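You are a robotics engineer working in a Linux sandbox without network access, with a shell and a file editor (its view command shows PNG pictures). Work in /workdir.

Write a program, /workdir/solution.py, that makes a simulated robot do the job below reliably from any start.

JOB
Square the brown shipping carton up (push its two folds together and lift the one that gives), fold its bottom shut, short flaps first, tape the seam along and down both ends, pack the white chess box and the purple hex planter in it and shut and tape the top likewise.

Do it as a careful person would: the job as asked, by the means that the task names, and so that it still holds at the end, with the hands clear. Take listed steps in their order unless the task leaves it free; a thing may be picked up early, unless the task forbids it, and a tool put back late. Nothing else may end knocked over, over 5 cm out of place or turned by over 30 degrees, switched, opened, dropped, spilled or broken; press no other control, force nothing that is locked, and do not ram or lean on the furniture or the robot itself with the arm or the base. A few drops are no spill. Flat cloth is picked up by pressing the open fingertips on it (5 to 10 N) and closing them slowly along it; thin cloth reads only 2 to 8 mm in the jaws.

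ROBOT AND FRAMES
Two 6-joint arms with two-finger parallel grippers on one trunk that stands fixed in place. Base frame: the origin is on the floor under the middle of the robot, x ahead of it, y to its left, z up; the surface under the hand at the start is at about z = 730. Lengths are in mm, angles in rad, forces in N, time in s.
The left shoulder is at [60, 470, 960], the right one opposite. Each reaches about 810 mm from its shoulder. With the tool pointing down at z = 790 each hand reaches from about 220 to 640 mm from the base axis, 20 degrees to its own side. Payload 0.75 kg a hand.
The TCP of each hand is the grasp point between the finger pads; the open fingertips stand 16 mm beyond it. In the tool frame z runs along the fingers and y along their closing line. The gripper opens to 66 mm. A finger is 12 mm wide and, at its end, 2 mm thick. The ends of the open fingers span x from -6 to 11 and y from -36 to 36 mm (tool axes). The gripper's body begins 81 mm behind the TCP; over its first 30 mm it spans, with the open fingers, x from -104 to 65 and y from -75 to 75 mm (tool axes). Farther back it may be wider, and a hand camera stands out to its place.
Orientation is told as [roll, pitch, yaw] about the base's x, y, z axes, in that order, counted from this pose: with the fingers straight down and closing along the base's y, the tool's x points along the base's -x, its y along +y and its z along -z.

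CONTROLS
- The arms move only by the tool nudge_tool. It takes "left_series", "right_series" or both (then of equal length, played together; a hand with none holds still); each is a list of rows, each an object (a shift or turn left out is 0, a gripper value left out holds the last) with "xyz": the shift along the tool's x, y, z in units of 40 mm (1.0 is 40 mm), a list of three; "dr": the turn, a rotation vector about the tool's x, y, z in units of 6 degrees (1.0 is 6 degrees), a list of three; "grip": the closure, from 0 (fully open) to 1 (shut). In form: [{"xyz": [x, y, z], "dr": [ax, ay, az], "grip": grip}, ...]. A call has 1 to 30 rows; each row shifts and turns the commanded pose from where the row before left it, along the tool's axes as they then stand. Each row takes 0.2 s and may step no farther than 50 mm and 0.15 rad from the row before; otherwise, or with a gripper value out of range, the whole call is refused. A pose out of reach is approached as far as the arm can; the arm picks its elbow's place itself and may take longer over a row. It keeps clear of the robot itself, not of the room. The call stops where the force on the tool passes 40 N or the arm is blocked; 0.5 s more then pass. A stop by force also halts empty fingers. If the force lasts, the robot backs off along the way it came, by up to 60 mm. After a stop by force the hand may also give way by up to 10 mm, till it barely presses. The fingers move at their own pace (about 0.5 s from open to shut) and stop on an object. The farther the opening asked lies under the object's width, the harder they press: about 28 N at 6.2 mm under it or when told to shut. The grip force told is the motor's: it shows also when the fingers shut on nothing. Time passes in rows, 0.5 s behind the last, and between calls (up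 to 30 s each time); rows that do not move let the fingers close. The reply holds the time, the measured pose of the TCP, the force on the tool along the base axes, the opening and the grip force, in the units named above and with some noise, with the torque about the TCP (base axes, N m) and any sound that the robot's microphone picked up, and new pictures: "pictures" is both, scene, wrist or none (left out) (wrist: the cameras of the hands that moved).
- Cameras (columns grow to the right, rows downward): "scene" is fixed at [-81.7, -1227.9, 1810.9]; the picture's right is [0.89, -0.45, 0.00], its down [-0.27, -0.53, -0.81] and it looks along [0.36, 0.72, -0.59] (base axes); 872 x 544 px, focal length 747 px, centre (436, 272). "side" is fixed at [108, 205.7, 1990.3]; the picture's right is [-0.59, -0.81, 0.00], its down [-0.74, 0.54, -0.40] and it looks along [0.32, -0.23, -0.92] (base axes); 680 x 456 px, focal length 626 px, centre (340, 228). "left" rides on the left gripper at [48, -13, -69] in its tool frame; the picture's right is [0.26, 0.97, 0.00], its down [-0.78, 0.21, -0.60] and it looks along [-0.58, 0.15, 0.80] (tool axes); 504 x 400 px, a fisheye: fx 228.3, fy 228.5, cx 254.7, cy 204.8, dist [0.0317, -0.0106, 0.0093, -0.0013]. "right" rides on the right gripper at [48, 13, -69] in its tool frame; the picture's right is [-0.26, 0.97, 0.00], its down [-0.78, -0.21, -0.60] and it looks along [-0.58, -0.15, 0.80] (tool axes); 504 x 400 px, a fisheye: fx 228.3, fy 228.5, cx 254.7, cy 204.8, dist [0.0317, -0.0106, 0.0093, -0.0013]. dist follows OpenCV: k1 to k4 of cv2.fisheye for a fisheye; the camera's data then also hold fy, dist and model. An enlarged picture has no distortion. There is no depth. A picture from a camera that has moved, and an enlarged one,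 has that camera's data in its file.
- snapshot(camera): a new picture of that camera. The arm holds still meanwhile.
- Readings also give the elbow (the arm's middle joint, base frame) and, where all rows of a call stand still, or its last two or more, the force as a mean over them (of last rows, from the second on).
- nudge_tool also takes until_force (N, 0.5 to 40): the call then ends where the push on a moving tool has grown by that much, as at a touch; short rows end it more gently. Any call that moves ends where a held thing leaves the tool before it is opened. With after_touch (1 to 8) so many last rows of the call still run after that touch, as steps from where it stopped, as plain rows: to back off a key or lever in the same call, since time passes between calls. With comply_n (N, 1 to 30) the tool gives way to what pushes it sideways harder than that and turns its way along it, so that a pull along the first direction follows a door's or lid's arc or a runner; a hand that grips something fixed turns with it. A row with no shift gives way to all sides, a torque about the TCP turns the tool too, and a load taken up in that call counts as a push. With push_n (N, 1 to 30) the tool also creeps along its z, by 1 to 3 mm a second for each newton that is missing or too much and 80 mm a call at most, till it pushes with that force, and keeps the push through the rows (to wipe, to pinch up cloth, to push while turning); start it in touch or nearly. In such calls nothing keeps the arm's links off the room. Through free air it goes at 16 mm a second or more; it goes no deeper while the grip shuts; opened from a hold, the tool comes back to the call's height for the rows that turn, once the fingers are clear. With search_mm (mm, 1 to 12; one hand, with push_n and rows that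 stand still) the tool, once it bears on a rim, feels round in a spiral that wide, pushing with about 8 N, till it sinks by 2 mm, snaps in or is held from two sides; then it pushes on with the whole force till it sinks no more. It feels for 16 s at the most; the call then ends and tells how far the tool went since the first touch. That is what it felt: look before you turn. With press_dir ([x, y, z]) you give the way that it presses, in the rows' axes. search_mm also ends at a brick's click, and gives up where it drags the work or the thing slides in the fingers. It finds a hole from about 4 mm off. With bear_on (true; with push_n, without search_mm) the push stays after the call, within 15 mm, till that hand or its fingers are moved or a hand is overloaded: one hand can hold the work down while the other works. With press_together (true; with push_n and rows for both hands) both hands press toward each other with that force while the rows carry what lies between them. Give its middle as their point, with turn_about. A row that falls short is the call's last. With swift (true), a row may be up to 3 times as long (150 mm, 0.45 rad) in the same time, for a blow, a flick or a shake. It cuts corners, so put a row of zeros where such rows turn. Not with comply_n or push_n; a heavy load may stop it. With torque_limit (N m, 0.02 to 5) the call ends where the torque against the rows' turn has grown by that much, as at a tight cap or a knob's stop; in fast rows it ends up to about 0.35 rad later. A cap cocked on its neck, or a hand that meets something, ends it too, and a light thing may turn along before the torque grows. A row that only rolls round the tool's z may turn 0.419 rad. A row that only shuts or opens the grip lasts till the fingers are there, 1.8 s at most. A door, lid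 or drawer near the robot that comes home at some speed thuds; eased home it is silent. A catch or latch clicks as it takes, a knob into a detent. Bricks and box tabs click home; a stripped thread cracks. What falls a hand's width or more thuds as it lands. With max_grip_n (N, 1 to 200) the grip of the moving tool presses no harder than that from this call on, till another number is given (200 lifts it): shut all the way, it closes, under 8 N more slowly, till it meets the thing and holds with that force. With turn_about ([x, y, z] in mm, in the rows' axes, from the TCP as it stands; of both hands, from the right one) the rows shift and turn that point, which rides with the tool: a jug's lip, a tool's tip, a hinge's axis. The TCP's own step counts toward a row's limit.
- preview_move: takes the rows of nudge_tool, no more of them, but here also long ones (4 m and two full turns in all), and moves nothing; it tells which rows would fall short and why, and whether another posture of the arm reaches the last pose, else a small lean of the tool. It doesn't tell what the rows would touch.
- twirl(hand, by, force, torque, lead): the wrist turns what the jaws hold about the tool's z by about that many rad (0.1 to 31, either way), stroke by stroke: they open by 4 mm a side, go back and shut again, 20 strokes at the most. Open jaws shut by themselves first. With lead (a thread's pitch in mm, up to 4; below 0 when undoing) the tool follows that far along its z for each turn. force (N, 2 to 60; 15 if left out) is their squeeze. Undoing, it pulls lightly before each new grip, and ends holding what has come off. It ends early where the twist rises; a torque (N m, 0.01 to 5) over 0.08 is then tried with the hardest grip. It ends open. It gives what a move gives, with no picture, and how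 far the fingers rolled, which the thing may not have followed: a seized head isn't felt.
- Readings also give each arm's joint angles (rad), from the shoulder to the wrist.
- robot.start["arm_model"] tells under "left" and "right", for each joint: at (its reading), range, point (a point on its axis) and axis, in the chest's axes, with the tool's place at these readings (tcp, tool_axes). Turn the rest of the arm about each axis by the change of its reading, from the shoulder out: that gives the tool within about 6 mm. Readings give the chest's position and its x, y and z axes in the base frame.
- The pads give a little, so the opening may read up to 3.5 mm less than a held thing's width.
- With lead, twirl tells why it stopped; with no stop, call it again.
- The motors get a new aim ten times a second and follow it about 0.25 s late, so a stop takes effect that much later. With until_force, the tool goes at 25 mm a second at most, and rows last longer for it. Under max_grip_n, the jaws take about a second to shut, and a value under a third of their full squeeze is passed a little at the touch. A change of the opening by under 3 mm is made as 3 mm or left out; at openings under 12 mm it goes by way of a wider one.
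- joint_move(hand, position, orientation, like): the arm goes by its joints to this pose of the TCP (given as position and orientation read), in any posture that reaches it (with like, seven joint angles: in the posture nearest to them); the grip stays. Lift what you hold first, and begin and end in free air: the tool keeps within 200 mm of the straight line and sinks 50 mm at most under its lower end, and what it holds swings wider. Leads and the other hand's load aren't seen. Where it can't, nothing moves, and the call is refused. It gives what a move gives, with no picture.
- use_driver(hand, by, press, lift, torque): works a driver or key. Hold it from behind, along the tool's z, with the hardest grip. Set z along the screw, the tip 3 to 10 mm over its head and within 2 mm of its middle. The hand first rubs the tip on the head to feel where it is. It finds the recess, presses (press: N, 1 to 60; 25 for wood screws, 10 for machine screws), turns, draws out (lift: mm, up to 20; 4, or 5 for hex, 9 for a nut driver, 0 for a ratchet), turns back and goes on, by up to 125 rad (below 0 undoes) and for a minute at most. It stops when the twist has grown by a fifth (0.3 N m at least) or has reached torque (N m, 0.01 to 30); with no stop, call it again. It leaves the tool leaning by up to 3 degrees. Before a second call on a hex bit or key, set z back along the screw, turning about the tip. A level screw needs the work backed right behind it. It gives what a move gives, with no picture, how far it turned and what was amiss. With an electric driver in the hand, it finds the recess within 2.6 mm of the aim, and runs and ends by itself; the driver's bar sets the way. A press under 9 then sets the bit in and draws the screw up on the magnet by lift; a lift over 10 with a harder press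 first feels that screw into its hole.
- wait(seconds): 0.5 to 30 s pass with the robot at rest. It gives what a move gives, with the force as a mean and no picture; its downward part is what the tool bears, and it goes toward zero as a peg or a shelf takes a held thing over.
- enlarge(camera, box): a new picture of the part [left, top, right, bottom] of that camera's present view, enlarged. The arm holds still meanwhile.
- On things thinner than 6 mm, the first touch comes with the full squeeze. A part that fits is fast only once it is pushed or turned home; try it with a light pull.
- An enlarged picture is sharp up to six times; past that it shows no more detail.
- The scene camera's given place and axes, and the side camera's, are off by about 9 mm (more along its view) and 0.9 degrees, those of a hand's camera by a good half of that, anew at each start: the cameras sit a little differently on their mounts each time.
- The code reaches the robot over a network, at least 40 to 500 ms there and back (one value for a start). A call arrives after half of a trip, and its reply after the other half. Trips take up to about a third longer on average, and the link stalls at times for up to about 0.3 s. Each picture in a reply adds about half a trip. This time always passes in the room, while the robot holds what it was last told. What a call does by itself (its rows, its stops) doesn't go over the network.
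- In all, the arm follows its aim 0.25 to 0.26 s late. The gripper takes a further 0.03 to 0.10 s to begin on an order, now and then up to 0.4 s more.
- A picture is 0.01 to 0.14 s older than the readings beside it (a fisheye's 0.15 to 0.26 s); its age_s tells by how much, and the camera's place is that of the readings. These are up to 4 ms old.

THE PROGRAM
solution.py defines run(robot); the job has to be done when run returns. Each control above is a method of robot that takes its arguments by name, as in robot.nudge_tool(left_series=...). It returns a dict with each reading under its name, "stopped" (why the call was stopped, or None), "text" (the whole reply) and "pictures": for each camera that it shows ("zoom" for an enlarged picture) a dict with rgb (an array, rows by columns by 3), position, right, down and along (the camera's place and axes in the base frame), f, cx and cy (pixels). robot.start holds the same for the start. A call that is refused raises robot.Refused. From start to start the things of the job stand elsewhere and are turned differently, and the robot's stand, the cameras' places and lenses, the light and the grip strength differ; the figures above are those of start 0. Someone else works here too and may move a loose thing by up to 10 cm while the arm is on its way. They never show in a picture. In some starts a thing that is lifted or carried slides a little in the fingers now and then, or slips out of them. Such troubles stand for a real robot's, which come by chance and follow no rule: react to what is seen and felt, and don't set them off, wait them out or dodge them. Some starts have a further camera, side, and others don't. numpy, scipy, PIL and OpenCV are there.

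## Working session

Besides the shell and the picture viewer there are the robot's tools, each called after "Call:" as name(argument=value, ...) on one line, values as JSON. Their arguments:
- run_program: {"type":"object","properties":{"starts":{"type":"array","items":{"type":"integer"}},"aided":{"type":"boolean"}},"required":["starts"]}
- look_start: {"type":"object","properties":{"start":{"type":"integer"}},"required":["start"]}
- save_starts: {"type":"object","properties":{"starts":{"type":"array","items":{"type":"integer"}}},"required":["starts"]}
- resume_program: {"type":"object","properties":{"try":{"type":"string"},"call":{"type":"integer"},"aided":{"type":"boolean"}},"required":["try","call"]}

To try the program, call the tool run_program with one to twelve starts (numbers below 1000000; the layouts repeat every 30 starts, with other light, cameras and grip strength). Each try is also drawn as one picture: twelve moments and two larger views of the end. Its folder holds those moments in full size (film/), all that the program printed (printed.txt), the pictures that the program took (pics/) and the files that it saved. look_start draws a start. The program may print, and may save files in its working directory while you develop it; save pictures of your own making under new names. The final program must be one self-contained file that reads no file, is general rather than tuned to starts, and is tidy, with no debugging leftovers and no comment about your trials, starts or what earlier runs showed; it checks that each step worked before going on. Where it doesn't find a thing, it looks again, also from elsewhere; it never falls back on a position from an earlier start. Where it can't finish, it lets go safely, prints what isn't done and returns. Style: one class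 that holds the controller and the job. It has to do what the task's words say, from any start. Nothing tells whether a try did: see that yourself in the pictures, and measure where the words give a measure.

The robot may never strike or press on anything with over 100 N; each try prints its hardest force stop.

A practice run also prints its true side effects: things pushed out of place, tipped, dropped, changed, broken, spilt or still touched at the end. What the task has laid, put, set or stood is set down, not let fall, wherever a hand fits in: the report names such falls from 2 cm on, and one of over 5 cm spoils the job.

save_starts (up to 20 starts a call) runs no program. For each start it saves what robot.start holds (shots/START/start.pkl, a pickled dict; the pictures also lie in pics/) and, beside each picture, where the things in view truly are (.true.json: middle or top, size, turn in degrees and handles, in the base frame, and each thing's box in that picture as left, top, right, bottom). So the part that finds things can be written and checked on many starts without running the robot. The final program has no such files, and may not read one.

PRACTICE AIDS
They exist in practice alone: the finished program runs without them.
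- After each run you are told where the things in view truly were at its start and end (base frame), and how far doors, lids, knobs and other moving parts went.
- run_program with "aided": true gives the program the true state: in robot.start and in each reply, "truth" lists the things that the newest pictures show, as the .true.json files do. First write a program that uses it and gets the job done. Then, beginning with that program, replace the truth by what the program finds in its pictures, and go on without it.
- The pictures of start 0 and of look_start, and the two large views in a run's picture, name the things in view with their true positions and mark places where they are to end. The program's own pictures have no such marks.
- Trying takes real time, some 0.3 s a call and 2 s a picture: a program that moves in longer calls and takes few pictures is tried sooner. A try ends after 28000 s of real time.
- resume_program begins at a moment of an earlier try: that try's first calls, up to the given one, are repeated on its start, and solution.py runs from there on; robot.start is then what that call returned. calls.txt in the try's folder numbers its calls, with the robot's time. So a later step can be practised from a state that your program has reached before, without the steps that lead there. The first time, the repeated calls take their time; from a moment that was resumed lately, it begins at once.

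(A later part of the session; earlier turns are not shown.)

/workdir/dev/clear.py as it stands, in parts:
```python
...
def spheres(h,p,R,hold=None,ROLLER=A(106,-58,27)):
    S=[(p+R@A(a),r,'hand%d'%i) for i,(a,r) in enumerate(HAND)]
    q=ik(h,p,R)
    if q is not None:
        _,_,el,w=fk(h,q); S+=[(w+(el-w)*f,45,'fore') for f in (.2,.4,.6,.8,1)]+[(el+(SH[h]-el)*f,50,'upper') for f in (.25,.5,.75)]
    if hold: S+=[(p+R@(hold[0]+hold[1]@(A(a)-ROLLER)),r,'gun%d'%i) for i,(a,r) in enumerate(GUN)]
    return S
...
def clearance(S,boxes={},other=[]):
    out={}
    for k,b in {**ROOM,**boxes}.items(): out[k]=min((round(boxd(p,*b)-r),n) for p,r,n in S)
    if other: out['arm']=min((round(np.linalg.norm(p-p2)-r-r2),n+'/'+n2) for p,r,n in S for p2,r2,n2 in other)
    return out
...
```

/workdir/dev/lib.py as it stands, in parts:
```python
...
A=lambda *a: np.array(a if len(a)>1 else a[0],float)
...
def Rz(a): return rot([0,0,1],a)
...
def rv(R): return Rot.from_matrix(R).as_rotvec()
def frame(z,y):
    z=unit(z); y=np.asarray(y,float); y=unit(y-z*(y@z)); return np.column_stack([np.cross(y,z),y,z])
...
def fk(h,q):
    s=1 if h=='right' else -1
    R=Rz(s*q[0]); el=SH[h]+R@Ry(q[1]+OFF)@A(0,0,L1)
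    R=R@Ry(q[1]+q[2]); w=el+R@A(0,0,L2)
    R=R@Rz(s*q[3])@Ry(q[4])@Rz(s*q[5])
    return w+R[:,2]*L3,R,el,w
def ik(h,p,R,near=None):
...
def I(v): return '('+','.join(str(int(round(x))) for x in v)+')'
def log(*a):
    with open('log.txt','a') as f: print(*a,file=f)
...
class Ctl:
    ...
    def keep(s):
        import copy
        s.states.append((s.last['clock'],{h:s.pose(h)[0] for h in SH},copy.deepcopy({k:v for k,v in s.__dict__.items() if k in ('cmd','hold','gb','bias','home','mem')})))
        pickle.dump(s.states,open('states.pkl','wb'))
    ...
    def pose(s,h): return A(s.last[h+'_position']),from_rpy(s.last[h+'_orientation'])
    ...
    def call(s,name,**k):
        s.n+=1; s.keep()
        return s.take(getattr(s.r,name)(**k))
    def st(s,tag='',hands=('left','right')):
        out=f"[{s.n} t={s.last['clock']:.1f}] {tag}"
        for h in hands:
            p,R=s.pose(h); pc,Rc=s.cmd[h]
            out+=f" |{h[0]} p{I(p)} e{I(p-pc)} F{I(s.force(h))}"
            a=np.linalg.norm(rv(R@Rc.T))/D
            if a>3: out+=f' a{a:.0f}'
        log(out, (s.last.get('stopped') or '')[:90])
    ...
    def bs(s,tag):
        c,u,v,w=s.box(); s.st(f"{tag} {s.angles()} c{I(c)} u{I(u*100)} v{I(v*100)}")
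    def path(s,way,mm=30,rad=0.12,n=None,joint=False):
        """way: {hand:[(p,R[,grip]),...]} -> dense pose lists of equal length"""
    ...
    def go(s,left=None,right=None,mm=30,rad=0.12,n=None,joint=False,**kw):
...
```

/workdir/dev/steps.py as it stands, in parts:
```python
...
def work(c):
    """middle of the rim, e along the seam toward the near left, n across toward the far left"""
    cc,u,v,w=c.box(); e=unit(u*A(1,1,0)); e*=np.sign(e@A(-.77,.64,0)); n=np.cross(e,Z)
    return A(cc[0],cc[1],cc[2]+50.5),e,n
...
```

```bash
cd /workdir; cat dev/steps.py; cat dev/gun.py
```

```text
from lib import *
def square(c,top=140):
    for tr,hr,lagmax in ((.45,2,20),(.4,3,24),(.45,1,26),(.5,1,22)):
        C,u,v,a0=geo(c); B=C+u*140; Aa=C-u*210
        RL=frame(u*np.sin(.7)-Z*np.cos(.7),-u*np.cos(.7)-Z*np.sin(.7)); RR=frame(-u*np.sin(tr)-Z*np.cos(tr),-v)
        c.go(left=tip(Aa-u*14+Z*40,RL,1),right=tip(B+u*18+Z*40,RR,1))
        c.go(left=tip(Aa-u*14+Z*15,RL,1),right=tip(B+u*18+Z*15,RR,1),mm=15)
        t=touch(c,('left','right'))
        z0=c.pose('right')[0][2]; P=lambda:c.pose('right')[0]; lag=lambda:(P()-c.cmd['right'][0])@u
        c.go(right=(c.cmd['right'][0]+Z*(8+hr),None))
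        o=f"tr{tr}:"
        for k in range(14):
            if lag()>lagmax-3: break
            d=min(9,lagmax-lag())
            c.go(right=(c.cmd['right'][0]-u*d+Z*np.clip((z0+hr-P()[2])*.7,-3,3),None),mm=10); o+=f" {P()[2]-z0:.0f}/{lag():.0f}"
        p0=P().copy(); o+=' | lift'
        for k in range(8):
            c.go(right=(c.cmd['right'][0]-u*np.clip(lagmax-lag(),0,4)+Z*10,None),mm=5); o+=f" ({(p0-P())@u:.0f},{P()[2]-z0:.0f})/{lag():.0f} w{c.theta():.0f}"
            if lag()<8 or c.theta()>15: break
        log(o)
        if c.theta()>5: break
        c.go(left=(c.cmd['left'][0]+Z*20,None),right=[(P()+u*5+Z*5,None),(p0+u*25+Z*30,None)],mm=10)
    arc=lambda a,r=0:(p0+u*((140-r)*np.cos(a*D)-140)+Z*((140-r)*np.sin(a*D)-5),RR)
    for a,r in ((40,6),(60,8),(75,11),(86,15)):
        c.go(right=[arc(a-8,r),arc(a,r)],mm=8); c.bs(f'arc {a}')
    c.go(left=[(c.cmd['left'][0]+Z*12,None),(c.cmd['left'][0]-u*60+Z*50,None),(c.cmd['left'][0]-u*180+Z*120,None)],mm=20); c.bs('left off')
    for a in np.arange(100,top+1,10):
        c.go(right=arc(a,12),mm=8); c.bs(f'arc {a}')
    c.zoom('side',C+Z*30,200)
    c.go(right=[arc(a,4) for a in np.arange(top-10,94,-10)],mm=10); c.bs('back')
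    c.go(right=(c.cmd['right'][0]+u*40+Z*70,None),mm=10); c.bs('off1')
    c.call('wait',seconds=3); c.bs('wait')
def hands_at(mid,u,rho,half,grip=0):
    """both hands on the end walls; u points from the left hand to the right"""
    f=np.cross(Z,u); x=-f*np.cos(rho*D)+Z*np.sin(rho*D); out={}
    for h,s in (('left',1),('right',-1)):
        z=s*u; y=np.cross(z,x); tau=25*D*np.sin(rho*D)
        R=frame(z*np.cos(tau)-x*np.sin(tau),y)
        lead=max((R@A(a,0,16))@z for a in (-6,11))
        out[h]=(mid-z*(half+lead),R,grip)
    return out
def turn(c,cen,u,off,rho0,rho1,ext,end,squeeze=15):
    """cen: middle of the walls; off: grip point from it; ext: corner points from it; end: where the middle goes"""
    mid=cen+off; H=hands_at(mid,u,rho0,109+30)
    c.go(**{h:(c.cmd[h][0]*A(1,1,0)+Z*1000,None) for h in H})
    c.go(**{h:(p+Z*140-R[:,2]*30,R,g) for h,(p,R,g) in H.items()},joint=True)
    c.go(**H); H=hands_at(mid,u,rho0,109+10); c.go(**H,mm=10); settle(c,{h:t[0] for h,t in H.items()},tol=2); c.bs('at')
    bias={h:c.cmd[h][0]-H[h][0] for h in H}
    def go(mid,rho,half): return {h:(p+bias[h],R,g) for h,(p,R,g) in hands_at(mid,u,rho,half).items()}
    c.go(**go(mid,rho0,109-squeeze),mm=6); c.bs('squeezed')
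    k=int(abs(rho1-rho0)/7.5); way=[]; ax=np.cross(-np.cross(Z,u),Z)
    for i in range(k+1):
        rho=rho0+(rho1-rho0)*i/k; M=rot(ax,(rho-rho0)*D); p=cen+(end-cen)*i/k
        p[2]=730+28-min((M@e)[2] for e in ext); way.append(go(p+M@off,rho,109-squeeze))
    c.go(**way[0],mm=8); c.bs('up')
    for j in range(1,k+1,4):
        c.go(**{h:[w[h] for w in way[j:j+4]] for h in H},mm=12,rad=.07); c.bs('rolled')
    p[2]-=32
    c.go(**go(p+M@off,rho1,109-squeeze),mm=6); c.bs('down')
    c.go(**go(p+M@off,rho1,109+25),mm=6); c.bs('open')
    c.go(**{h:(t[0]+Z*130,t[1]) for h,t in go(p+M@off,rho1,109+70).items()}); c.bs('clear')
def flip1(c):
    cc,u,v,w=c.box(); u=unit(u*A(1,1,0)); v=np.cross(Z,u)
    turn(c,cc,u,Z*20,0,90,[a*120.5*v+b*74*Z for a in (-1,1) for b in (-1,1)],A(400,-70,0))
def stand(c,end,yaw,sg=1):
    """pinch the upper wall through the near opening and stand the tube on its far flaps"""
    cc,u,v,w=c.box(); u=unit(u*A(1,1,0)); v=np.cross(Z,u); th=c.theta()*D
    edge=cc+72*Z+70*np.cos(th)*u-120.5*v
    def hook(s,h,t):
        z=v*np.cos(t)-Z*np.sin(t); up=v*np.sin(t)+Z*np.cos(t)
        return (edge+v*s+Z*h-z*16+up*33,frame(z,sg*up),0)
    c.go(right=(c.cmd['right'][0]*A(1,1,0)+Z*1000,None),left=(A(350,250,1050),R0))
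    c.go(right=hook(-18,70,.8),joint=True)
    c.go(right=hook(-18,-22,.7),mm=20); settle(c,{'right':hook(-18,-22,.7)[0]},tol=2); c.bs('before')
    bias=c.cmd['right'][0]-hook(-18,-22,.7)[0]
    c.go(right=[(p+bias,R) for p,R,g in (hook(10,-25,.6),hook(45,-26,.42),hook(80,-25,.25))],mm=15); c.bs('in')
    c.go(right=(None,None,1),pictures='wrist'); c.bs('pinched')
    g=edge-cc+v*72; R=frame(v,sg*Z)
    ext=[a*120.5*v+b*74*Z for a in (-1,1) for b in (-1,1)]; way=[]; k=20
    for i in range(2,k+1):
        f=i/k; M=Rz(yaw*D*max(0,f*2-1))@rot(-u,90*D*min(1,f*2)); q=cc+(end-cc)*f
        q[2]=730+30-min((M@e)[2] for e in ext); way.append((q+M@g,M@R))
    for j in range(0,len(way),7): c.go(right=way[j:j+7],mm=25,rad=.14); c.bs('rolled')
    c.go(right=(way[-1][0]-Z*33,None),mm=8); c.bs('down')
    c.go(right=(None,None,.6)); c.go(right=(c.cmd['right'][0]+Z*105,None)); c.bs('clear')
def work(c):
    """middle of the rim, e along the seam toward the near left, n across toward the far left"""
    cc,u,v,w=c.box(); e=unit(u*A(1,1,0)); e*=np.sign(e@A(-.77,.64,0)); n=np.cross(e,Z)
    return A(cc[0],cc[1],cc[2]+50.5),e,n
def low(p,R,g=1,w=0):
    """TCP pose that puts the lowest edge of the fingertips at p"""
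    x=min((-6,11),key=lambda a:(R@A(a,0,0))[2]) if abs(R[2,0])>.05 else 2.5
    return (p-R@A(x,0,16),R,g)
def best(h,p,z,y):
    return max((frame(z,s*y) for s in (1,-1)),key=lambda R:margin(ik(h,p,R)))
def fold(c,h,hinge,d,deep=-22,last=.87):
    """way: (inward, above hinge, tilt, grip) of the inner fingertip; d: inward"""
    def P(s,hh,t,g,sg):
        z=-d*np.sin(t*D)-Z*np.cos(t*D); y=d*np.cos(t*D)-Z*np.sin(t*D)
        return {h:tip(hinge+d*s+Z*hh-y*33*(1-g),frame(z,sg*y),g)}
    way=[(-48,66,45,0),(-28,53,45,0),(-8,47,45,0),(16,38,45,0),(36,22,38,0),(45,5,22,0),(40,-10,8,0),(32,deep,0,0),(20,deep,0,.45),(8,deep,0,.75),(5,deep,0,last)]
    sg=max((1,-1),key=lambda sg:min(margin(ik(h,*P(*w,sg)[h][:2])) for w in way))
    p,R,g=P(*way[0],sg)[h]; c.bias={}
    c.go(**{h:(c.cmd[h][0]*A(1,1,0)+Z*max(c.cmd[h][0][2],p[2]+30),None)})
    c.go(**{h:(p+Z*40,R,g)},joint=True)
    follow(c,[P(*w,sg) for w in way],'fold',again=0)
    c.go(**{h:(None,None,.5)}); c.go(**{h:(c.cmd[h][0]+Z*115,None)}); c.bs('free')
def short_flaps(c):
    for sg,deep,last in ((1,-22,.87),(-1,-22,1)):
        o,e,n=work(c); fold(c,'right',o+sg*e*105-Z*4,-sg*e,deep,last)
def fold_long(c,h,hinge,d):
    def P(s,hh,t,g,sg,ga):
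        k=Rz(ga*D)@d; z=-k*np.sin(t*D)-Z*np.cos(t*D); y=k*np.cos(t*D)-Z*np.sin(t*D)
        return {h:tip(hinge+d*s+Z*hh-y*33*(1-g),frame(z,sg*y),g)}
    way=[(-48,66,46,0),(-28,53,46,0),(-8,47,46,0),(14,38,45,0),(30,24,35,0),(43,11,25,0),(48,2,18,0)]
    sg,ga=max(((sg,ga) for sg in (1,-1) for ga in (0,-15,15,-30,30,-40,40)),key=lambda a:min(.15,min(margin(ik(h,*P(*w,*a)[h][:2])) for w in way))-abs(a[1])*1e-4)
    log('oblique',ga); p,R,g=P(*way[0],sg,ga)[h]; c.bias={}
    c.go(**{h:(c.cmd[h][0]*A(1,1,0)+Z*max(c.cmd[h][0][2],p[2]+10),None)})
    c.go(**{h:(p+Z*22,R,g)},joint=True)
    follow(c,[P(*way[0],sg,ga)],'fold',again=1)
    follow(c,[P(*w,sg,ga) for w in way[1:]],'fold',again=0)
    follow(c,[P(*w,sg,ga) for w in ((44,30,18,0),(30,75,18,0))],'off',again=0)
def long_flaps(c):
    for sg in (-1,1):
        o,e,n=work(c); fold_long(c,'right',o+sg*n*70,-sg*n)
    c.go(right=(c.cmd['right'][0]+Z*30,None)); c.go(right=(A(400,-330,1050),R0),joint=True)
def hold(c):
    o,e,n=work(c); z=-e*np.sin(.65)-Z*np.cos(.65); R=best('left',o,z,n); c.bias={}; o=o+e*15
    P=lambda h,g=0:{'left':low(o+Z*h,R,g)}
    c.go(**P(90),joint=True)
    follow(c,[P(62)],'hold',again=2,tol=2); follow(c,[P(*w) for w in ((44,0),(34,.21),(22,.42),(12,.48),(3,.5),(0,.5))],'hold',again=0,lim=(18,15,34))
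from lib import *
from scipy.optimize import least_squares
GRIP=A(-78,-28,24); ROLLER=A(106,-58,27)
def gunR(n,t,phi):
    gx=np.cos(phi*D)*n+np.sin(phi*D)*t; gy=np.sin(phi*D)*n-np.cos(phi*D)*t
    return np.column_stack([gx,gy,np.cross(gx,gy)])
def gunpose(c,p,n,t,phi):
    r,M=c.hold; R=gunR(n,t,phi)@M.T; return (p-R@r,R)
def roller(c):
    p,R=c.pose('right'); return p+R@c.hold[0]
def gun_true(c):
    g=c.truth['blue tape gun']; G0=c.pose('right')[1]@c.hold[1]; d=A(g['handles'][0])-A(g['centre'])
    def f(w):
        G=Rot.from_rotvec(w).as_matrix()@G0
        return np.r_[G@A(-93.3,-18.4,0)-d,(np.arccos(G[2,2])/D-g['tilt'])*1.5,w*3]
    G=Rot.from_rotvec(least_squares(f,np.zeros(3)).x).as_matrix()@G0
    return A(g['centre'])+G@(A(35,9.6,-29)+ROLLER),G
def regrip(c):
    r,G=gun_true(c); p,R=c.pose('right'); c.hold=(R.T@(r-p),R.T@G)
def grep(c,tag):
    r,G=gun_true(c); p,R=c.pose('right'); e=rv((R@c.hold[1]).T@G)/D
    c.st(f"{tag} rol{I(r)} dr{I(r-roller(c))} rot{I(e)}{'' if 'blue tape gun' in c.fresh else '?'} lean{np.arcsin(G[2,2])/D:.0f} w{c.last['right_width']:.1f}",['right'])
def pick_gun(c,pre=22):
    c.go(right=(c.cmd['right'][0]*A(1,1,0)+Z*1020,None)); c.go(right=(A(450,-540,1000),R0),joint=True,pictures='wrist')
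    g=c.truth['blue tape gun']; G=Rz(g['yaw']*D); hub=A(g['centre'])+G@A(29.7,9.6,0); hub[2]=730
    p=hub+G@GRIP
    def fits(R):
        Q=A([ik('right',p-R[:,2]*k,R) for k in (0,30,60)]); return min(map(margin,Q))>.08 and np.ptp(Q[:,5])<1
    R=next(R for R in (Rz(a*D)@G@Ry(-pre*D)@R0@Rz(np.pi) for a in (0,-2,2,-4,4,-6,6,-9,9)) if fits(R))
    c.hold=(R.T@G@(ROLLER-GRIP),R.T@G); up=p-R[:,2]*60; q=ik('right',up,R); log('pick q',q,ik('right',p,R))
    c.go(right=(*fk('right',A(q[0],q[1]-.22,q[2]-.05,0,.75,np.sign(q[5])*2.9))[:2],.15),joint=True); c.go(right=(up,R),joint=True)
    settle(c,{'right':up},axes=(1,1,0))
    c.go(right=(c.cmd['right'][0]+R[:,2]*61,None),mm=15)
    c.go(right=(None,None,1),pictures='wrist'); grep(c,'grip')
    sg=np.sign(q[5])
    c.go(right=fk('right',A(q[0],q[1]-.15,q[2]-.05,q[3]*.5,q[4]+.1,sg*min(abs(q[5]),2.85)))[:2],joint=True,mm=12,pictures='wrist'); grep(c,'lifted')
    c.go(right=fk('right',A(-.1,-.05,1.6,0,1.0,sg*2.8))[:2],joint=True,pictures='both'); grep(c,'high'); regrip(c); log('hold',c.hold[0],rv(c.hold[1]))
    return p,R
from clear import *
def to_start(c,o,e):
    """bring the gun from above its home to beside the far end wall"""
    n=np.cross(e,Z); p,R=gunpose(c,o-e*(109+11.5+35)+Z*50,e,Z,-70); q=ik('right',p,R)
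    way={'right':[fk('right',A(-.05,-.15,1.6,q[3]*.5,1.2,q[5]))[:2],(p,R)]}; P=c.path(way,joint=True)['right']
    log('transit',path_clear('right',P,c.hold,{'carton':(o-Z*60,A(109,74,64),np.column_stack([e,-n,Z]))},spheres('left',*c.cmd['left'])),q)
    c.go(**way,joint=True,pictures='both')
def roll(c,pts,tag='roll',mm=8):
    """pts: (roller centre, into-surface normal, travel, phi, press)"""
    c.gb=getattr(c,'gb',np.zeros(3))
    for i,(p,n,t,phi,press) in enumerate(pts):
        T=gunpose(c,p+n*press+c.gb,n,t,phi)
        r=c.go(right=T,mm=mm,rad=.08); ro,G=gun_true(c); e=p-ro; gap=e@n
        c.gb=c.gb+.8*(e-n*gap)+n*(.8*gap if press==0 else max(0,gap-1.5)*.7)
        b=np.cross(n,t); ph=np.degrees(np.arctan2(G[:,0]@t,G[:,0]@n)); cc=c.box()[0]
        c.st(f"{tag}{i} gap{gap:.1f} along{-e@t:.0f} side{-e@b:.0f} phi{ph:.0f} ax({G[:,2]@n/D:.0f},{G[:,2]@t/D:.0f}){'' if 'blue tape gun' in c.fresh else '?'} w{c.last['right_width']:.1f} {c.angles()[:20]} c{I(cc[:2])}",['right'])
        x=[l for l in r['text'].split('\n') if 'sound' in l.lower() or 'hear' in l.lower()]
        if x: log(x)
        if r['stopped']: return False
    return True
def glide(c,pts,tag='g',mm=5,fix=(.5,.6,0),**kw):
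    """one call through pts: (roller centre, into-surface normal, travel, phi, press); fix: gains (along, side, normal)"""
    r=c.go(right=[gunpose(c,p+n*press+c.gb,n,t,phi) for p,n,t,phi,press in pts],mm=mm,rad=.06,**kw)
    p,n,t,phi,press=pts[-1]; ro,G=gun_true(c); e=p-ro; b=np.cross(n,t)
    c.gb=c.gb+sum(k*a*(e@a) for k,a in zip(fix,(t,b,n)))
    ph=np.degrees(np.arctan2(G[:,0]@t,G[:,0]@n)); cc=c.box()[0]
    x=[l for l in r['text'].split('\n') if 'heard' in l.lower()]
    c.st(f"{tag} gap{e@n:.1f} along{-e@t:.0f} side{-e@b:.0f} phi{ph:.0f} ax({G[:,2]@n/D:.0f},{G[:,2]@t/D:.0f}){'' if 'blue tape gun' in c.fresh else '?'} w{c.last['right_width']:.1f} {c.angles()[:18]} c{I(cc[:2])}",['right'])
    return not r['stopped']
def put_gun(c,centre,yaw,pre=22):
    G=Rz(yaw*D); hub=A(centre)+G@A(29.7,9.6,0); hub[2]=730; p=hub+G@GRIP; R=G@Ry(-pre*D)@R0@Rz(np.pi); up=p-R[:,2]*60; q=ik('right',up,R); sg=np.sign(q[5])
    W=[fk('right',A(-.05,-.15,1.6,.35,1.2,c.q('right')[5]))[:2],fk('right',A(-.1,-.05,1.6,0,1.0,sg*2.8))[:2]]
    c.go(right=W,joint=True,pictures='wrist'); grep(c,'high')
    c.go(right=fk('right',A(q[0],q[1]-.15,q[2]-.05,q[3]*.5,q[4]+.1,sg*min(abs(q[5]),2.85)))[:2],joint=True,mm=15); grep(c,'low')
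    c.go(right=(p+Z*45,R),joint=True,mm=8); grep(c,'down')
    c.go(right=(p-Z*2,R),mm=8); grep(c,'down')
    c.go(right=(None,None,.2)); c.go(right=(up,R),mm=15); c.go(right=fk('right',A(q[0],q[1]-.22,q[2]-.05,0,.75,sg*2.9))[:2],joint=True,pictures='wrist'); log(c.truth['blue tape gun']['centre'],c.truth['blue tape gun']['yaw'])
```

```bash
cd /workdir; ls runs | tail -5; tail -5 runs/055_start2/calls.txt | cut -c1-200; ls runs/055_start2 runs/055_start2/pics | head -50; cat dev/cam.py dev/clear.py dev/fake.py; cat tools/lg; cat tools/mont.py
```

```text
051_start2
052_start2
053_start2
054_start2
055_start2
266 472.3 s nudge_tool
267 473.9 s nudge_tool
268 479.9 s nudge_tool
269 485.0 s nudge_tool
270 486.6 s nudge_tool
runs/055_start2:
calls.txt
film
film.png
log.txt
pics
printed.txt
solution.py
states.pkl

runs/055_start2/pics:
317_side.json
317_side.png
323_left.json
323_left.png
325_right.json
325_right.png
332_right.json
332_right.png
335_right.json
335_right.png
import numpy as np, cv2, json
from lib import *
from PIL import Image
def loadpic(f):
    c=json.load(open(f[:-4]+'.json')); c['rgb']=np.array(Image.open(f).convert('RGB'))
    for k in ('position','right','down','along'): c[k]=A(c[k])
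    return c
def project(c,P):
    d=(np.asarray(P,float)-c['position'])@np.column_stack([c['right'],c['down'],c['along']])
    if c.get('model')=='fisheye':
        r=np.hypot(d[...,0],d[...,1])+1e-9; t=np.arctan2(r,d[...,2]); k=c['dist']; t2=t*t
        s=t*(1+t2*(k[0]+t2*(k[1]+t2*(k[2]+t2*k[3]))))/r
        return np.stack([c['cx']+c['f']*s*d[...,0],c['cy']+c['fy']*s*d[...,1]],-1)
    return np.stack([c['cx']+c['f']*d[...,0]/d[...,2],c['cy']+c.get('fy',c['f'])*d[...,1]/d[...,2]],-1)
def draw(c,segs,out,scale=2,col=(255,0,0),im=None):
    if im is None: im=cv2.resize(c['rgb'],None,fx=scale,fy=scale,interpolation=cv2.INTER_CUBIC)
    for a,b in segs:
        p=(project(c,np.linspace(a,b,16))+.5)*scale-.5
        cv2.polylines(im,[np.int32(p*8)],False,col,1,cv2.LINE_AA,3)
    if out: Image.fromarray(im).save(out)
    return im
from lib import *
HAND=[((2,0,0),18),((0,22,-40),24),((0,-22,-40),24),((0,58,-92),24),((0,-58,-92),24),((0,0,-95),28),((54,0,-85),18),((-82,0,-105),34),((0,0,-145),38),((0,0,-200),42)]
GUN=[((106,-58,14),17),((106,-58,40),17),((0,0,27),58),((82,-30,27),26),((55,-50,10),25),((-80,-28,29),18),((-125,-28,29),18),((-172,-28,29),18)]
def spheres(h,p,R,hold=None,ROLLER=A(106,-58,27)):
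    S=[(p+R@A(a),r,'hand%d'%i) for i,(a,r) in enumerate(HAND)]
    q=ik(h,p,R)
    if q is not None:
        _,_,el,w=fk(h,q); S+=[(w+(el-w)*f,45,'fore') for f in (.2,.4,.6,.8,1)]+[(el+(SH[h]-el)*f,50,'upper') for f in (.25,.5,.75)]
    if hold: S+=[(p+R@(hold[0]+hold[1]@(A(a)-ROLLER)),r,'gun%d'%i) for i,(a,r) in enumerate(GUN)]
    return S
def boxd(p,cen,half,M=np.eye(3)):
    d=np.abs(M.T@(p-cen))-half; return np.linalg.norm(np.maximum(d,0))+min(d.max(),0)
ROOM={'table':(A(400,0,630),A(600,900,100)),'platform':(A(-100,0,700),A(290,900,135)),'leaflet':(A(770,-210,860),A(155,230,137))}
def clearance(S,boxes={},other=[]):
    out={}
    for k,b in {**ROOM,**boxes}.items(): out[k]=min((round(boxd(p,*b)-r),n) for p,r,n in S)
    if other: out['arm']=min((round(np.linalg.norm(p-p2)-r-r2),n+'/'+n2) for p,r,n in S for p2,r2,n2 in other)
    return out
def path_clear(h,poses,hold=None,boxes={},other=[]):
    L=[clearance(spheres(h,t[0],t[1],hold),boxes,other) for t in poses]
    return {k:min(l[k] for l in L) for k in L[0]}
from lib import *
class Fake:
    """kinematics-only stand-in, to check reach before a run"""
    class Refused(Exception): pass
    def __init__(s,poses,truth=None):
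        s.P={h:(A(p),R) for h,(p,R) in poses.items()}; s.t=0; s.start=s.reply(); s.start['pictures']={}
    def reply(s):
        r={'clock':s.t,'stopped':None,'text':'','pictures':{}}
        for h,(p,R) in s.P.items():
            r.update({h+'_position':p,h+'_orientation':to_rpy(R),h+'_force':[0,0,0],h+'_torque':[0,0,0],h+'_width':0,h+'_grip_force':0,h+'_joint angles':np.insert(ik(h,p,R),2,0)})
        return r
    def nudge_tool(s,left_series=None,right_series=None,**k):
        for h,L in (('left',left_series),('right',right_series)):
            for row in L or []:
                p,R=s.P[h]; s.P[h]=(p+R@A(row['xyz'])*40,R@Rot.from_rotvec(A(row['dr'])*6*D).as_matrix())
        s.t+=.5+.2*len(left_series or right_series); return s.reply()
    def wait(s,**k): return s.reply()
#!/usr/bin/env python3
"""log of a run, with the numbers of calls.txt"""
import sys,glob,re
d=sorted(glob.glob('/workdir/runs/'+(sys.argv[1] if len(sys.argv)>1 else '')+'*'))[-1]
T=[(float(l.split()[1]),l.split()[0]) for l in open(d+'/calls.txt') if l[:1].isdigit()]
print(d)
for l in open(d+'/log.txt'):
    m=re.match(r'\[\d+ t=([\d.]+)\]',l)
    if m and T: l='['+min(T,key=lambda x:abs(x[0]-float(m.group(1))))[1]+' '+m.group(1)+']'+l[m.end():]
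    print(l.rstrip())
#!/usr/bin/env python3
"""mont.py RUN [pattern ...] [-c cols] [-w cellwidth]: montage of a run's pictures -> view/a.png"""
import sys, glob, os, re
from PIL import Image, ImageDraw
a=sys.argv[1:]; cols=3; w=480; out='view/a.png'; pats=[]; lo=-1; hi=1e9
while a:
    x=a.pop(0)
    if x=='-c': cols=int(a.pop(0))
    elif x=='-w': w=int(a.pop(0))
    elif x=='-o': out=a.pop(0)
    elif x=='-r': lo=int(a.pop(0)); hi=int(a.pop(0))
    else: pats.append(x)
run=pats.pop(0)
d=sorted(glob.glob('/workdir/runs/*'))[-1] if run=='L' else sorted(glob.glob(f'/workdir/runs/{run}*'))[0]
fs=[]
for p in pats or ['']:
    fs+=sorted(glob.glob(f'{d}/{p}') if '/' in p else glob.glob(f'{d}/pics/*{p}*.png'))
def num(f):
    m=re.match(r'\d+',os.path.basename(f)); return int(m.group()) if m else 0
fs=[f for f in fs if lo<=num(f)<=hi]
ims=[Image.open(f).convert('RGB') for f in fs]
ims=[i.resize((w,int(i.height*w/i.width)),Image.LANCZOS) for i in ims]
h=max(i.height for i in ims); rows=(len(ims)+cols-1)//cols
W=Image.new('RGB',(w*min(cols,len(ims)),h*rows))
for j,(f,i) in enumerate(zip(fs,ims)):
    ImageDraw.Draw(i).text((3,2),os.path.basename(f)[:-4],fill=(255,255,0))
    W.paste(i,((j%cols)*w,(j//cols)*h))
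W.save('/workdir/'+out); print(d,len(fs),W.size)
```

View /workdir/start0/pics/000_scene.png

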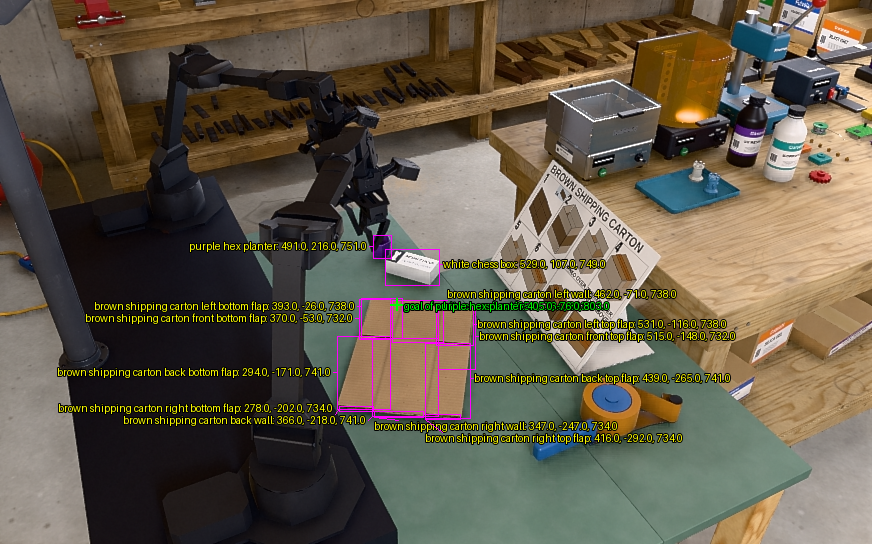

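View /workdir/start0/pics/000_side.png

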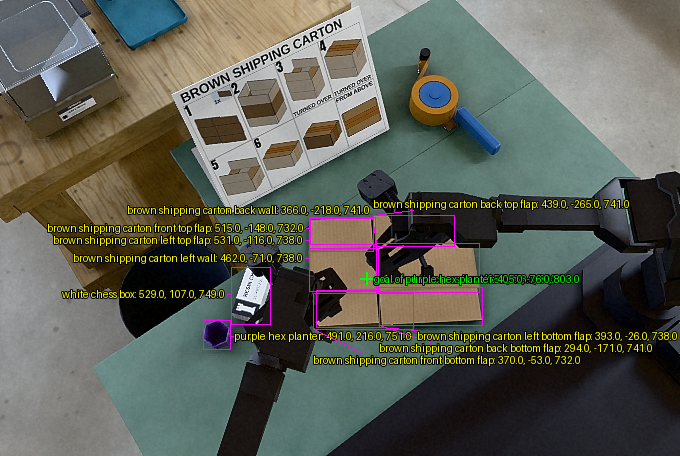

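```bash
cd /workdir; cat >> dev/lib.py <<'E'
KP=A(43,265,227,10.4,37.1,10.4)
def jac(h,q,at=A(0,0,0)):
    p,R=fk(h,q)[:2]; J=[]
    for i in range(6):
        d=np.zeros(6); d[i]=1e-5; p2,R2=fk(h,q+d)[:2]; J.append(np.r_[(p2+R2@at-p-R@at)/1e-2,rv(R2@R.T)/1e-5])
    return A(J).T
def loaded(h,p,R,F,at=A(2,0,16)):
    """the pose to command so that the point `at` pushes with F when the tool is at (p,R)"""
    q=ik(h,p,R); return fk(h,q+jac(h,q,at)[:3].T@F/KP)[:2]
E
python3 - <<'E'
import re
s=open('/workdir/dev/lib.py').read()
s=s.replace("""        s.keep()
        return r
    def zoom""","""        s.keep()
        with open('lag.txt','a') as f:
            for h in P: print(json.dumps([h,ik(h,*s.cmd[h]).tolist(),s.q(h).tolist(),list(s.last[h+'_force']),list(s.last[h+'_torque'])]),file=f)
        return r
    def zoom""")
open('/workdir/dev/lib.py','w').write(s)
E
cat > dev/flip.py <<'E'
from lib import *
def clamp(mid,az,rho,tau,half,F=0):
    """both hands on the end walls; az: direction from the right hand to the left"""
    e=Rz(az*D)@X; f=np.cross(e,Z); x=-f*np.cos(rho*D)+Z*np.sin(rho*D); out={}
    for h,s in (('left',-1),('right',1)):
        z=s*e; t=tau*D*np.sin(rho*D); R=frame(z*np.cos(t)-x*np.sin(t),np.cross(z,x))
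        at=A(2.5+8.5*np.clip(t/.15,-1,1)*-1,0,16); p=mid-z*half-R@at
        out[h]=(*loaded(h,p,R,z*F,at),0) if F else (p,R,0)
    return out
def flip_way(cen,az,end):
    W=[(cen+Z*25*f*3 if f<1/3 else cen+Z*25+(end-cen)*A(1,1,0)*(f-1/3)*1.5,az+(90-az)*max(0,f-1/3)*1.5,90,55-30*max(0,f-1/3)*1.5) for f in np.linspace(0,1,10)]
    for rho in np.arange(82.5,-91,-7.5):
        a=(90-rho)*D; low=max(120*np.cos(a),-59*np.cos(a))+74*abs(np.sin(a))
        W.append((A(end[0],end[1],730+max(low+25,145)),90,rho,25))
    return W
E
python3 - <<'E'
import sys; sys.path.insert(0,'/workdir/dev')
from flip import *
from clear import *
for end in (A(400,0,0),A(380,0,0),A(420,0,0)):
  print(end)
  for w in flip_way(A(364,-95,850),139,end)[::3]+[(A(end[0],end[1],789),90,-90,25)]:
    H=clamp(*w,109,10); H0=clamp(*w,109)
    print(I(w[0]),I(w[1:]),*[f"{h[0]} q{ik(h,*H[h][:2])} w{I(H[h][0]-H[h][1][:,2]*200)} d{I(H[h][0]-H0[h][0])} {min(v for v in clearance(spheres(h,*H[h][:2])).values())}" for h in H])
  break
E
```

```text
[400.   0.   0.]
(364,-95,850) (139,90,55) l q[ 1.21  0.46  1.69 -0.72  0.49 -2.1 ] w(214,60,1035) d(32,3,12) (44, 'hand7') r q[0.55 0.75 1.2  0.7  1.51 1.03] w(507,-193,1028) d(-49,62,16) (70, 'hand9')
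(364,-95,875) (139,90,55) l q[ 1.21  0.42  1.67 -0.66  0.55 -2.17] w(214,61,1060) d(33,3,12) (68, 'hand7') r q[0.55 0.71 1.18 0.7  1.56 1.06] w(508,-193,1053) d(-49,62,17) (75, 'hand7')
(382,-48,875) (114,90,40) l q[0.93 0.26 2.1  2.07 0.22 0.93] w(267,192,1023) d(-6,-13,10) (72, 'hand7') r q[0.49 0.58 1.55 1.05 1.27 1.1 ] w(472,-248,1018) d(-37,53,17) (102, 'hand9')
(400,0,875) (90,90,25) l q[0.54 0.46 1.98 1.67 0.97 0.78] w(387,275,973) d(-23,-31,10) (98, 'hand7') r q[0.54 0.46 1.98 1.67 0.97 0.78] w(387,-275,973) d(-23,31,10) (98, 'hand7')
(400,0,894) (90,68,25) l q[0.57 0.38 2.11 1.9  0.91 0.24] w(353,281,979) d(-28,-28,7) (113, 'hand7') r q[0.57 0.38 2.11 1.9  0.91 0.24] w(353,-281,979) d(-28,28,7) (113, 'hand7')
(400,0,892) (90,45,25) l q[ 0.58  0.44  2.18  2.11  1.06 -0.37] w(338,290,944) d(-32,-27,4) (104, 'hand3') r q[ 0.58  0.44  2.18  2.11  1.06 -0.37] w(338,-290,944) d(-32,27,4) (104, 'hand4')
(400,0,875) (90,22,25) l q[ 0.54  0.62  2.13  2.1   1.3  -0.86] w(350,297,892) d(-33,-26,2) (78, 'hand3') r q[ 0.54  0.62  2.13  2.1   1.3  -0.86] w(350,-297,892) d(-33,26,2) (78, 'hand4')
(400,0,875) (90,0,25) l q[ 0.48  0.72  1.97  1.94  1.4  -1.16] w(391,298,876) d(-27,-27,2) (64, 'hand3') r q[ 0.48  0.72  1.97  1.94  1.4  -1.16] w(391,-298,876) d(-27,27,2) (64, 'hand4')
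(400,0,875) (90,-22,25) l q[ 0.45  0.73  1.82  1.76  1.39 -1.38] w(431,290,894) d(-20,-29,6) (82, 'hand3') r q[ 0.45  0.73  1.82  1.76  1.39 -1.38] w(431,-290,894) d(-20,29,6) (82, 'hand4')
(400,0,875) (90,-45,25) l q[ 0.46  0.66  1.78  1.62  1.3  -1.62] w(441,280,930) d(-18,-32,10) (116, 'hand3') r q[ 0.46  0.66  1.78  1.62  1.3  -1.62] w(441,-280,930) d(-18,32,10) (108, 'hand7')
(400,0,875) (90,-68,25) l q[ 0.5   0.55  1.84  1.57  1.14 -1.91] w(423,274,964) d(-20,-33,13) (131, 'upper') r q[ 0.5   0.55  1.84  1.57  1.14 -1.91] w(423,-274,964) d(-20,33,13) (131, 'upper')
(400,0,875) (90,-90,25) l q[ 0.54  0.45  1.98  1.67  0.97 -2.34] w(387,273,978) d(-23,-31,11) (136, 'upper') r q[ 0.54  0.45  1.98  1.67  0.97 -2.34] w(387,-273,978) d(-23,31,11) (136, 'upper')
(400,0,789) (90,-90,25) l q[ 0.54  0.68  1.95  1.8   0.99 -2.6 ] w(387,273,892) d(-23,-31,10) (50, 'hand6') r q[ 0.54  0.68  1.95  1.8   0.99 -2.6 ] w(387,-273,892) d(-23,31,10) (50, 'hand6')
```

```bash
cd /workdir; python3 - <<'E'
s=open('/workdir/dev/flip.py').read()
s=s.replace(",-1,1)*-1,0,16)",",-1,1),0,16)")
a=s.index("    W=[(cen"); b=s.index("    for rho in")
s=s[:a]+"""    up=cen+Z*20; e2=A(end[0],end[1],up[2])
    W=[(cen+Z*10,az,90,68),(up,az,90,68)]+[(up+(e2-up)*f,az+(90-az)*f,90,68-8*f) for f in np.arange(1,9)/8]+[(e2,90,90,t) for t in (53,46,39,32,25)]
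"""+s[b:]
s+='''
def flip(c,end=A(400,0,0),F=9):
    o,e,n=work(c); cen=o-Z*50; az=np.degrees(np.arctan2(e[1],e[0]))
    H=clamp(cen+Z*110,az,90,68,109+50); c.go(**{h:(c.cmd[h][0]*A(1,1,0)+Z*1000,None) for h in H}); c.go(**H,joint=True)
    c.go(**clamp(cen,az,90,68,109+18),pictures='wrist'); c.bs('at')
    c.go(**clamp(cen,az,90,68,109,F),mm=8); c.bs('squeezed')
    W=flip_way(cen,az,end)
    for a,b in ((0,2),(2,10),(10,15),(15,23),(23,31),(31,39)):
        P=[clamp(*w,109,F) for w in W[a:b]]; r=c.go(**{h:[p[h] for p in P] for h in H},mm=25,rad=.14)
        H0=clamp(*W[b-1],109); c.bs(f'{I(W[b-1][0])}{I(W[b-1][1:])} '+' '.join(I(c.pose(h)[0]-H0[h][0]) for h in H))
        if r['stopped']: return
    m=A(end[0],end[1],730+8+50.5)
    c.go(**clamp(m+Z*15,90,-90,25,109,F),mm=20); c.go(**clamp(m-Z*6,90,-90,25,109,F),mm=6); c.bs('down')
    c.go(**clamp(m-Z*4,90,-90,25,109+25),mm=10); c.bs('open')
    c.go(**clamp(m+Z*150,90,-90,35,109+70),pictures='both'); c.bs('clear')
'''
s=s.replace('from lib import *','from steps import *')
open('/workdir/dev/flip.py','w').write(s)
E
python3 - <<'E'
import sys; sys.path.insert(0,'/workdir/dev')
from flip import *
from clear import *
W=flip_way(A(364,-95,850),139,A(400,0,0)); print(len(W))
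for w in [(A(364,-95,960),139,90,68)]+W[:16:2]:
    H=clamp(*w,109,10); H0=clamp(*w,109)
    print(I(w[0]),I(w[1:]),*[f"{h[0]} q{ik(h,*H[h][:2])} w{I(H[h][0]-H[h][1][:,2]*200)} d{I(H[h][0]-H0[h][0])} {min(v for v in clearance(spheres(h,*H[h][:2])).values())}" for h in H])
E
cat > solution.py <<'E'
import sys; sys.path.insert(0,'/workdir/dev')
from flip import *
def run(robot):
    c=Ctl(robot); c.call('snapshot',camera='side'); c.st('start'); log(c.q('left'),c.q('right'))
    flip(c)
E
```

```text
39
(364,-95,960) (139,90,68) l q[ 1.18  0.38  1.39 -0.31  1.   -2.55] w(236,44,1159) d(42,7,10) (139, 'upper') r q[0.6  0.59 1.05 0.53 1.66 1.21] w(485,-177,1155) d(-56,67,15) (82, 'hand7')
(364,-95,860) (139,90,68) l q[ 1.18  0.49  1.55 -0.35  0.72 -2.46] w(236,44,1061) d(38,3,12) (74, 'hand7') r q[0.6  0.67 1.25 0.53 1.41 1.11] w(485,-177,1054) d(-53,67,12) (78, 'hand7')
(368,-83,870) (133,90,67) l q[ 1.14  0.41  1.65 -0.27  0.65 -2.65] w(245,71,1070) d(26,-3,11) (84, 'hand7') r q[0.6  0.63 1.3  0.57 1.37 1.2 ] w(477,-183,1063) d(-52,68,14) (89, 'hand7')
(378,-59,870) (121,90,65) l q[1.03 0.33 1.79 0.01 0.51 3.13] w(271,120,1066) d(7,-13,12) (94, 'hand7') r q[0.61 0.55 1.44 0.64 1.22 1.35] w(456,-194,1061) d(-48,66,15) (117, 'hand7')
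(386,-36,870) (108,90,63) l q[0.89 0.31 1.85 0.39 0.51 2.5 ] w(309,160,1062) d(-8,-22,11) (117, 'hand7') r q[0.63 0.48 1.58 0.69 1.05 1.51] w(429,-202,1059) d(-41,59,15) (131, 'hand3')
(396,-12,870) (96,90,61) l q[0.76 0.34 1.81 0.67 0.66 1.98] w(355,189,1057) d(-22,-34,12) (141, 'upper') r q[0.67 0.41 1.71 0.74 0.86 1.68] w(398,-202,1056) d(-33,48,14) (138, 'upper')
(400,0,870) (90,90,53) l q[0.66 0.38 1.83 0.96 0.73 1.55] w(382,221,1039) d(-26,-39,12) (139, 'upper') r q[0.66 0.38 1.83 0.96 0.73 1.55] w(382,-221,1039) d(-26,39,12) (139, 'upper')
(400,0,870) (90,90,39) l q[0.58 0.41 1.94 1.39 0.8  1.07] w(385,257,1000) d(-24,-34,12) (114, 'hand7') r q[0.58 0.41 1.94 1.39 0.8  1.07] w(385,-257,1000) d(-24,34,12) (114, 'hand7')
(400,0,870) (90,90,25) l q[0.52 0.51 1.99 1.69 0.98 0.71] w(388,282,953) d(-23,-30,9) (77, 'hand7') r q[0.52 0.51 1.99 1.69 0.98 0.71] w(388,-282,953) d(-23,30,9) (77, 'hand7')
```

```bash
cd /workdir; cat > dev/flip.py <<'E'
from steps import *
def clamp(mid,az,rho,tau,half,F=0):
    """both hands on the end walls; az: direction from the right hand to the left"""
    e=Rz(az*D)@X; f=np.cross(e,Z); x=-f*np.cos(rho*D)+Z*np.sin(rho*D); out={}
    for h,s in (('left',-1),('right',1)):
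        z=s*e; t=tau*D*np.sin(rho*D); R=frame(z*np.cos(t)-x*np.sin(t),np.cross(z,x))
        at=A(2.5+8.5*np.clip(t/.15,-1,1),0,16); p=mid-z*half-R@at
        out[h]=(*loaded(h,p,R,z*F,at),0) if F else (p,R,0)
    return out
def flip_way(cen,az,end):
    up=cen+Z*20; e2=A(end[0],end[1],up[2])
    W=[(cen+Z*10,az,-90,65),(up,az,-90,65)]+[(up+(e2-up)*f,az+(90-az)*f,-90,65-5*f) for f in np.arange(1,9)/8]+[(e2,90,-90,t) for t in (53,46,40,35,30)]
    for rho in np.arange(-82.5,91,7.5):
        a=(90+rho)*D; low=max(120*np.cos(a),-59*np.cos(a))+74*abs(np.sin(a))
        W.append((A(end[0],end[1],730+max(low+25,145)),90,rho,30+(rho+90)/36))
    return W
def flip(c,end=A(400,0,0),F=9):
    o,e,n=work(c); cen=o-Z*50; az=np.degrees(np.arctan2(e[1],e[0]))
    H=clamp(cen+Z*110,az,-90,65,109+50); c.go(**{h:(c.cmd[h][0]*A(1,1,0)+Z*1000,None) for h in H}); c.go(**H,joint=True)
    c.go(**clamp(cen,az,-90,65,109+18),pictures='wrist'); c.bs('at')
    c.go(**clamp(cen,az,-90,65,109,F),mm=8); c.bs('squeezed')
    W=flip_way(cen,az,end)
    for a,b in ((0,2),(2,10),(10,15),(15,23),(23,31),(31,39)):
        P=[clamp(*w,109,F) for w in W[a:b]]; r=c.go(**{h:[p[h] for p in P] for h in H},mm=25,rad=.14)
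        H0=clamp(*W[b-1],109); c.bs(f'{I(W[b-1][0])}{I(W[b-1][1:])} '+' '.join(I(c.pose(h)[0]-H0[h][0]) for h in H))
        if r['stopped']: return
    m=A(end[0],end[1],730+8+50.5)
    c.go(**clamp(m+Z*15,90,90,35,109,F),mm=20); c.go(**clamp(m-Z*6,90,90,35,109,F),mm=6); c.bs('down')
    c.go(**clamp(m-Z*4,90,90,35,109+25),mm=10); c.bs('open')
    c.go(**clamp(m+Z*150,90,90,35,109+70),pictures='both'); c.bs('clear')
E
python3 - <<'E'
import sys; sys.path.insert(0,'/workdir/dev')
from flip import *
from clear import *
W=flip_way(A(364,-95,850),139,A(400,0,0)); print(len(W))
for w in [(A(364,-95,960),139,-90,65)]+W[::4]+[(A(400,0,783),90,90,35)]:
    H=clamp(*w,109,10); H0=clamp(*w,109)
    print(I(w[0]),I(w[1:]),*[f"{h[0]} q{ik(h,*H[h][:2])} {min(v for v in clearance(spheres(h,*H[h][:2])).values())}" for h in H])
E
```

```text
39
(364,-95,960) (139,-90,65) l q[ 1.19  0.36  1.42 -0.35  0.94  0.63] (140, 'upper') r q[ 0.59  0.6   1.04  0.58  1.68 -1.94] (125, 'hand6')
(364,-95,860) (139,-90,65) l q[ 1.19  0.48  1.58 -0.41  0.67  0.73] (91, 'hand6') r q[ 0.59  0.68  1.24  0.57  1.43 -2.05] (95, 'hand9')
(378,-59,870) (121,-90,63) l q[ 1.03  0.33  1.8   0.01  0.47 -0.01] (115, 'hand2') r q[ 0.6   0.56  1.44  0.67  1.23 -1.81] (121, 'hand4')
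(396,-12,870) (96,-90,61) l q[ 0.77  0.34  1.8   0.67  0.66 -1.16] (141, 'upper') r q[ 0.68  0.41  1.7   0.74  0.86 -1.45] (138, 'upper')
(400,0,870) (90,-90,40) l q[ 0.59  0.4   1.92  1.36  0.79 -2.02] (138, 'hand0') r q[ 0.59  0.4   1.92  1.36  0.79 -2.02] (138, 'hand0')
(400,0,890) (90,-75,30) l q[ 0.51  0.48  1.87  1.46  1.04 -1.93] (135, 'upper') r q[ 0.51  0.48  1.87  1.46  1.04 -1.93] (135, 'upper')
(400,0,892) (90,-45,31) l q[ 0.46  0.62  1.78  1.53  1.3  -1.56] (127, 'upper') r q[ 0.46  0.62  1.78  1.53  1.3  -1.56] (115, 'hand7')
(400,0,875) (90,-15,32) l q[ 0.46  0.73  1.89  1.79  1.42 -1.33] (70, 'hand3') r q[ 0.46  0.73  1.89  1.79  1.42 -1.33] (70, 'hand4')
(400,0,875) (90,15,33) l q[ 0.51  0.67  2.06  2.08  1.33 -0.97] (67, 'hand3') r q[ 0.51  0.67  2.06  2.08  1.33 -0.97] (67, 'hand4')
(400,0,875) (90,45,34) l q[ 0.59  0.48  2.19  2.19  0.99 -0.45] (89, 'hand7') r q[ 0.59  0.48  2.19  2.19  0.99 -0.45] (89, 'hand7')
(400,0,875) (90,75,35) l q[0.59 0.39 2.07 1.73 0.75 0.51] (104, 'hand7') r q[0.59 0.39 2.07 1.73 0.75 0.51] (104, 'hand7')
(400,0,783) (90,90,35) l q[0.56 0.67 1.94 1.68 0.84 0.66] (16, 'hand7') r q[0.56 0.67 1.94 1.68 0.84 0.66] (16, 'hand7')
```

Call:
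resume_program(try="055_start2", call=270, aided=true)

```text
start 2: the program ran to its end; ended at 520 s after 15 calls; force stops 0; side effects: none; picture: runs/056_start2/film.png
truly, at the start (base frame, mm): brown shipping carton middle [385.0, -88.0, 732.0], turned -100.0 degrees; white chess box middle [536.0, 98.0, 749.0], turned -46.0 degrees; brown shipping carton inside top [341.0, -80.0, 803.0], turned -100.0 degrees; purple hex planter middle [477.0, 228.0, 751.0], turned -63.0 degrees; brown shipping carton back wall middle [361.0, -225.0, 741.0], turned to 178.0 degrees (shut 90.0, open 0.0); brown shipping carton back bottom flap middle [276.0, -211.0, 741.0], turned to 0.0 degrees (shut 90.0, open 0.0); brown shipping carton back top flap middle [447.0, -240.0, 741.0], turned to 0.0 degrees (shut 90.0, open 0.0); brown shipping carton right bottom flap middle [274.0, -246.0, 734.0], turned to -0.0 degrees (shut 90.0, open 0.0); brown shipping carton left wall middle [391.0, -53.0, 738.0], turned to 2.0 degrees (shut 90.0, open 0.0); brown shipping carton front bottom flap middle [300.0, -73.0, 732.0], turned to 0.0 degrees (shut 90.0, open 0.0); brown shipping carton front top flap middle [470.0, -102.0, 732.0], turned to 0.0 degrees (shut 90.0, open 0.0); brown shipping carton left bottom flap middle [310.0, -39.0, 738.0], turned to 0.0 degrees (shut 90.0, open 0.0); brown shipping carton left top flap middle [472.0, -67.0, 738.0], turned to 0.0 degrees (shut 90.0, open 0.0); carton leaflet middle [779.0, -173.0, 863.0], turned -94.0 degrees
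truly, at the end (base frame, mm): brown shipping carton middle [353.0, -3.0, 732.0], turned 105.0 degrees; white chess box middle [541.0, 104.0, 749.0], turned -41.0 degrees; brown shipping carton inside top [396.0, 9.0, 803.0], turned 105.0 degrees; purple hex planter middle [477.0, 228.0, 751.0], turned -63.0 degrees; brown shipping carton right wall middle [325.0, 102.0, 804.0], turned to 88.7 degrees (shut 90.0, open 0.0); brown shipping carton right bottom flap middle [378.0, 79.0, 804.0], turned to 92.0 degrees (shut 90.0, open 0.0); brown shipping carton left wall middle [380.0, -105.0, 804.0], turned to 88.7 degrees (shut 90.0, open 0.0); brown shipping carton back bottom flap middle [401.0, 13.0, 840.0], turned to 90.4 degrees (shut 90.0, open 0.0); brown shipping carton left top flap middle [301.0, -125.0, 804.0], turned to 1.0 degrees (shut 90.0, open 0.0); brown shipping carton back wall middle [352.0, 0.0, 875.0], turned to 91.3 degrees (shut 90.0, open 0.0); brown shipping carton left bottom flap middle [414.0, -59.0, 803.0], turned to 93.6 degrees (shut 90.0, open 0.0); brown shipping carton right top flap middle [245.0, 81.0, 803.0], turned to -0.0 degrees (shut 90.0, open 0.0); brown shipping carton front bottom flap middle [402.0, 10.0, 767.0], turned to 90.5 degrees (shut 90.0, open 0.0); brown shipping carton back top flap middle [269.0, -22.0, 874.0], turned to 1.5 degrees (shut 90.0, open 0.0); brown shipping carton front top flap middle [270.0, -25.0, 733.0], turned to 1.2 degrees (shut 90.0, open 0.0); carton leaflet middle [779.0, -173.0, 863.0], turned -94.0 degrees
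truly, parts that move: brown shipping carton back wall turns from 90 (shut) to 0 (open) degrees: 178 at the start, 91.3 to 178 on the way, 91.3 at the end; brown shipping carton back bottom flap turns from 90 (shut) to 0 (open) degrees: 0 at the start, 0 to 90.4 on the way, 90.4 at the end; brown shipping carton back top flap turns from 90 (shut) to 0 (open) degrees: 0 at the start, 0 to 3 on the way, 1.5 at the end; brown shipping carton right bottom flap turns from 90 (shut) to 0 (open) degrees: -0 at the start, -0 to 98.9 on the way, 92 at the end; brown shipping carton left wall turns from 90 (shut) to 0 (open) degrees: 2 at the start, 2 to 88.7 on the way, 88.7 at the end; brown shipping carton front bottom flap turns from 90 (shut) to 0 (open) degrees: 0 at the start, 0 to 90.6 on the way, 90.5 at the end; brown shipping carton front top flap turns from 90 (shut) to 0 (open) degrees: 0 at the start, -4.6 to 1.3 on the way, 1.2 at the end; brown shipping carton left bottom flap turns from 90 (shut) to 0 (open) degrees: 0 at the start, 0 to 95.4 on the way, 93.6 at the end
```

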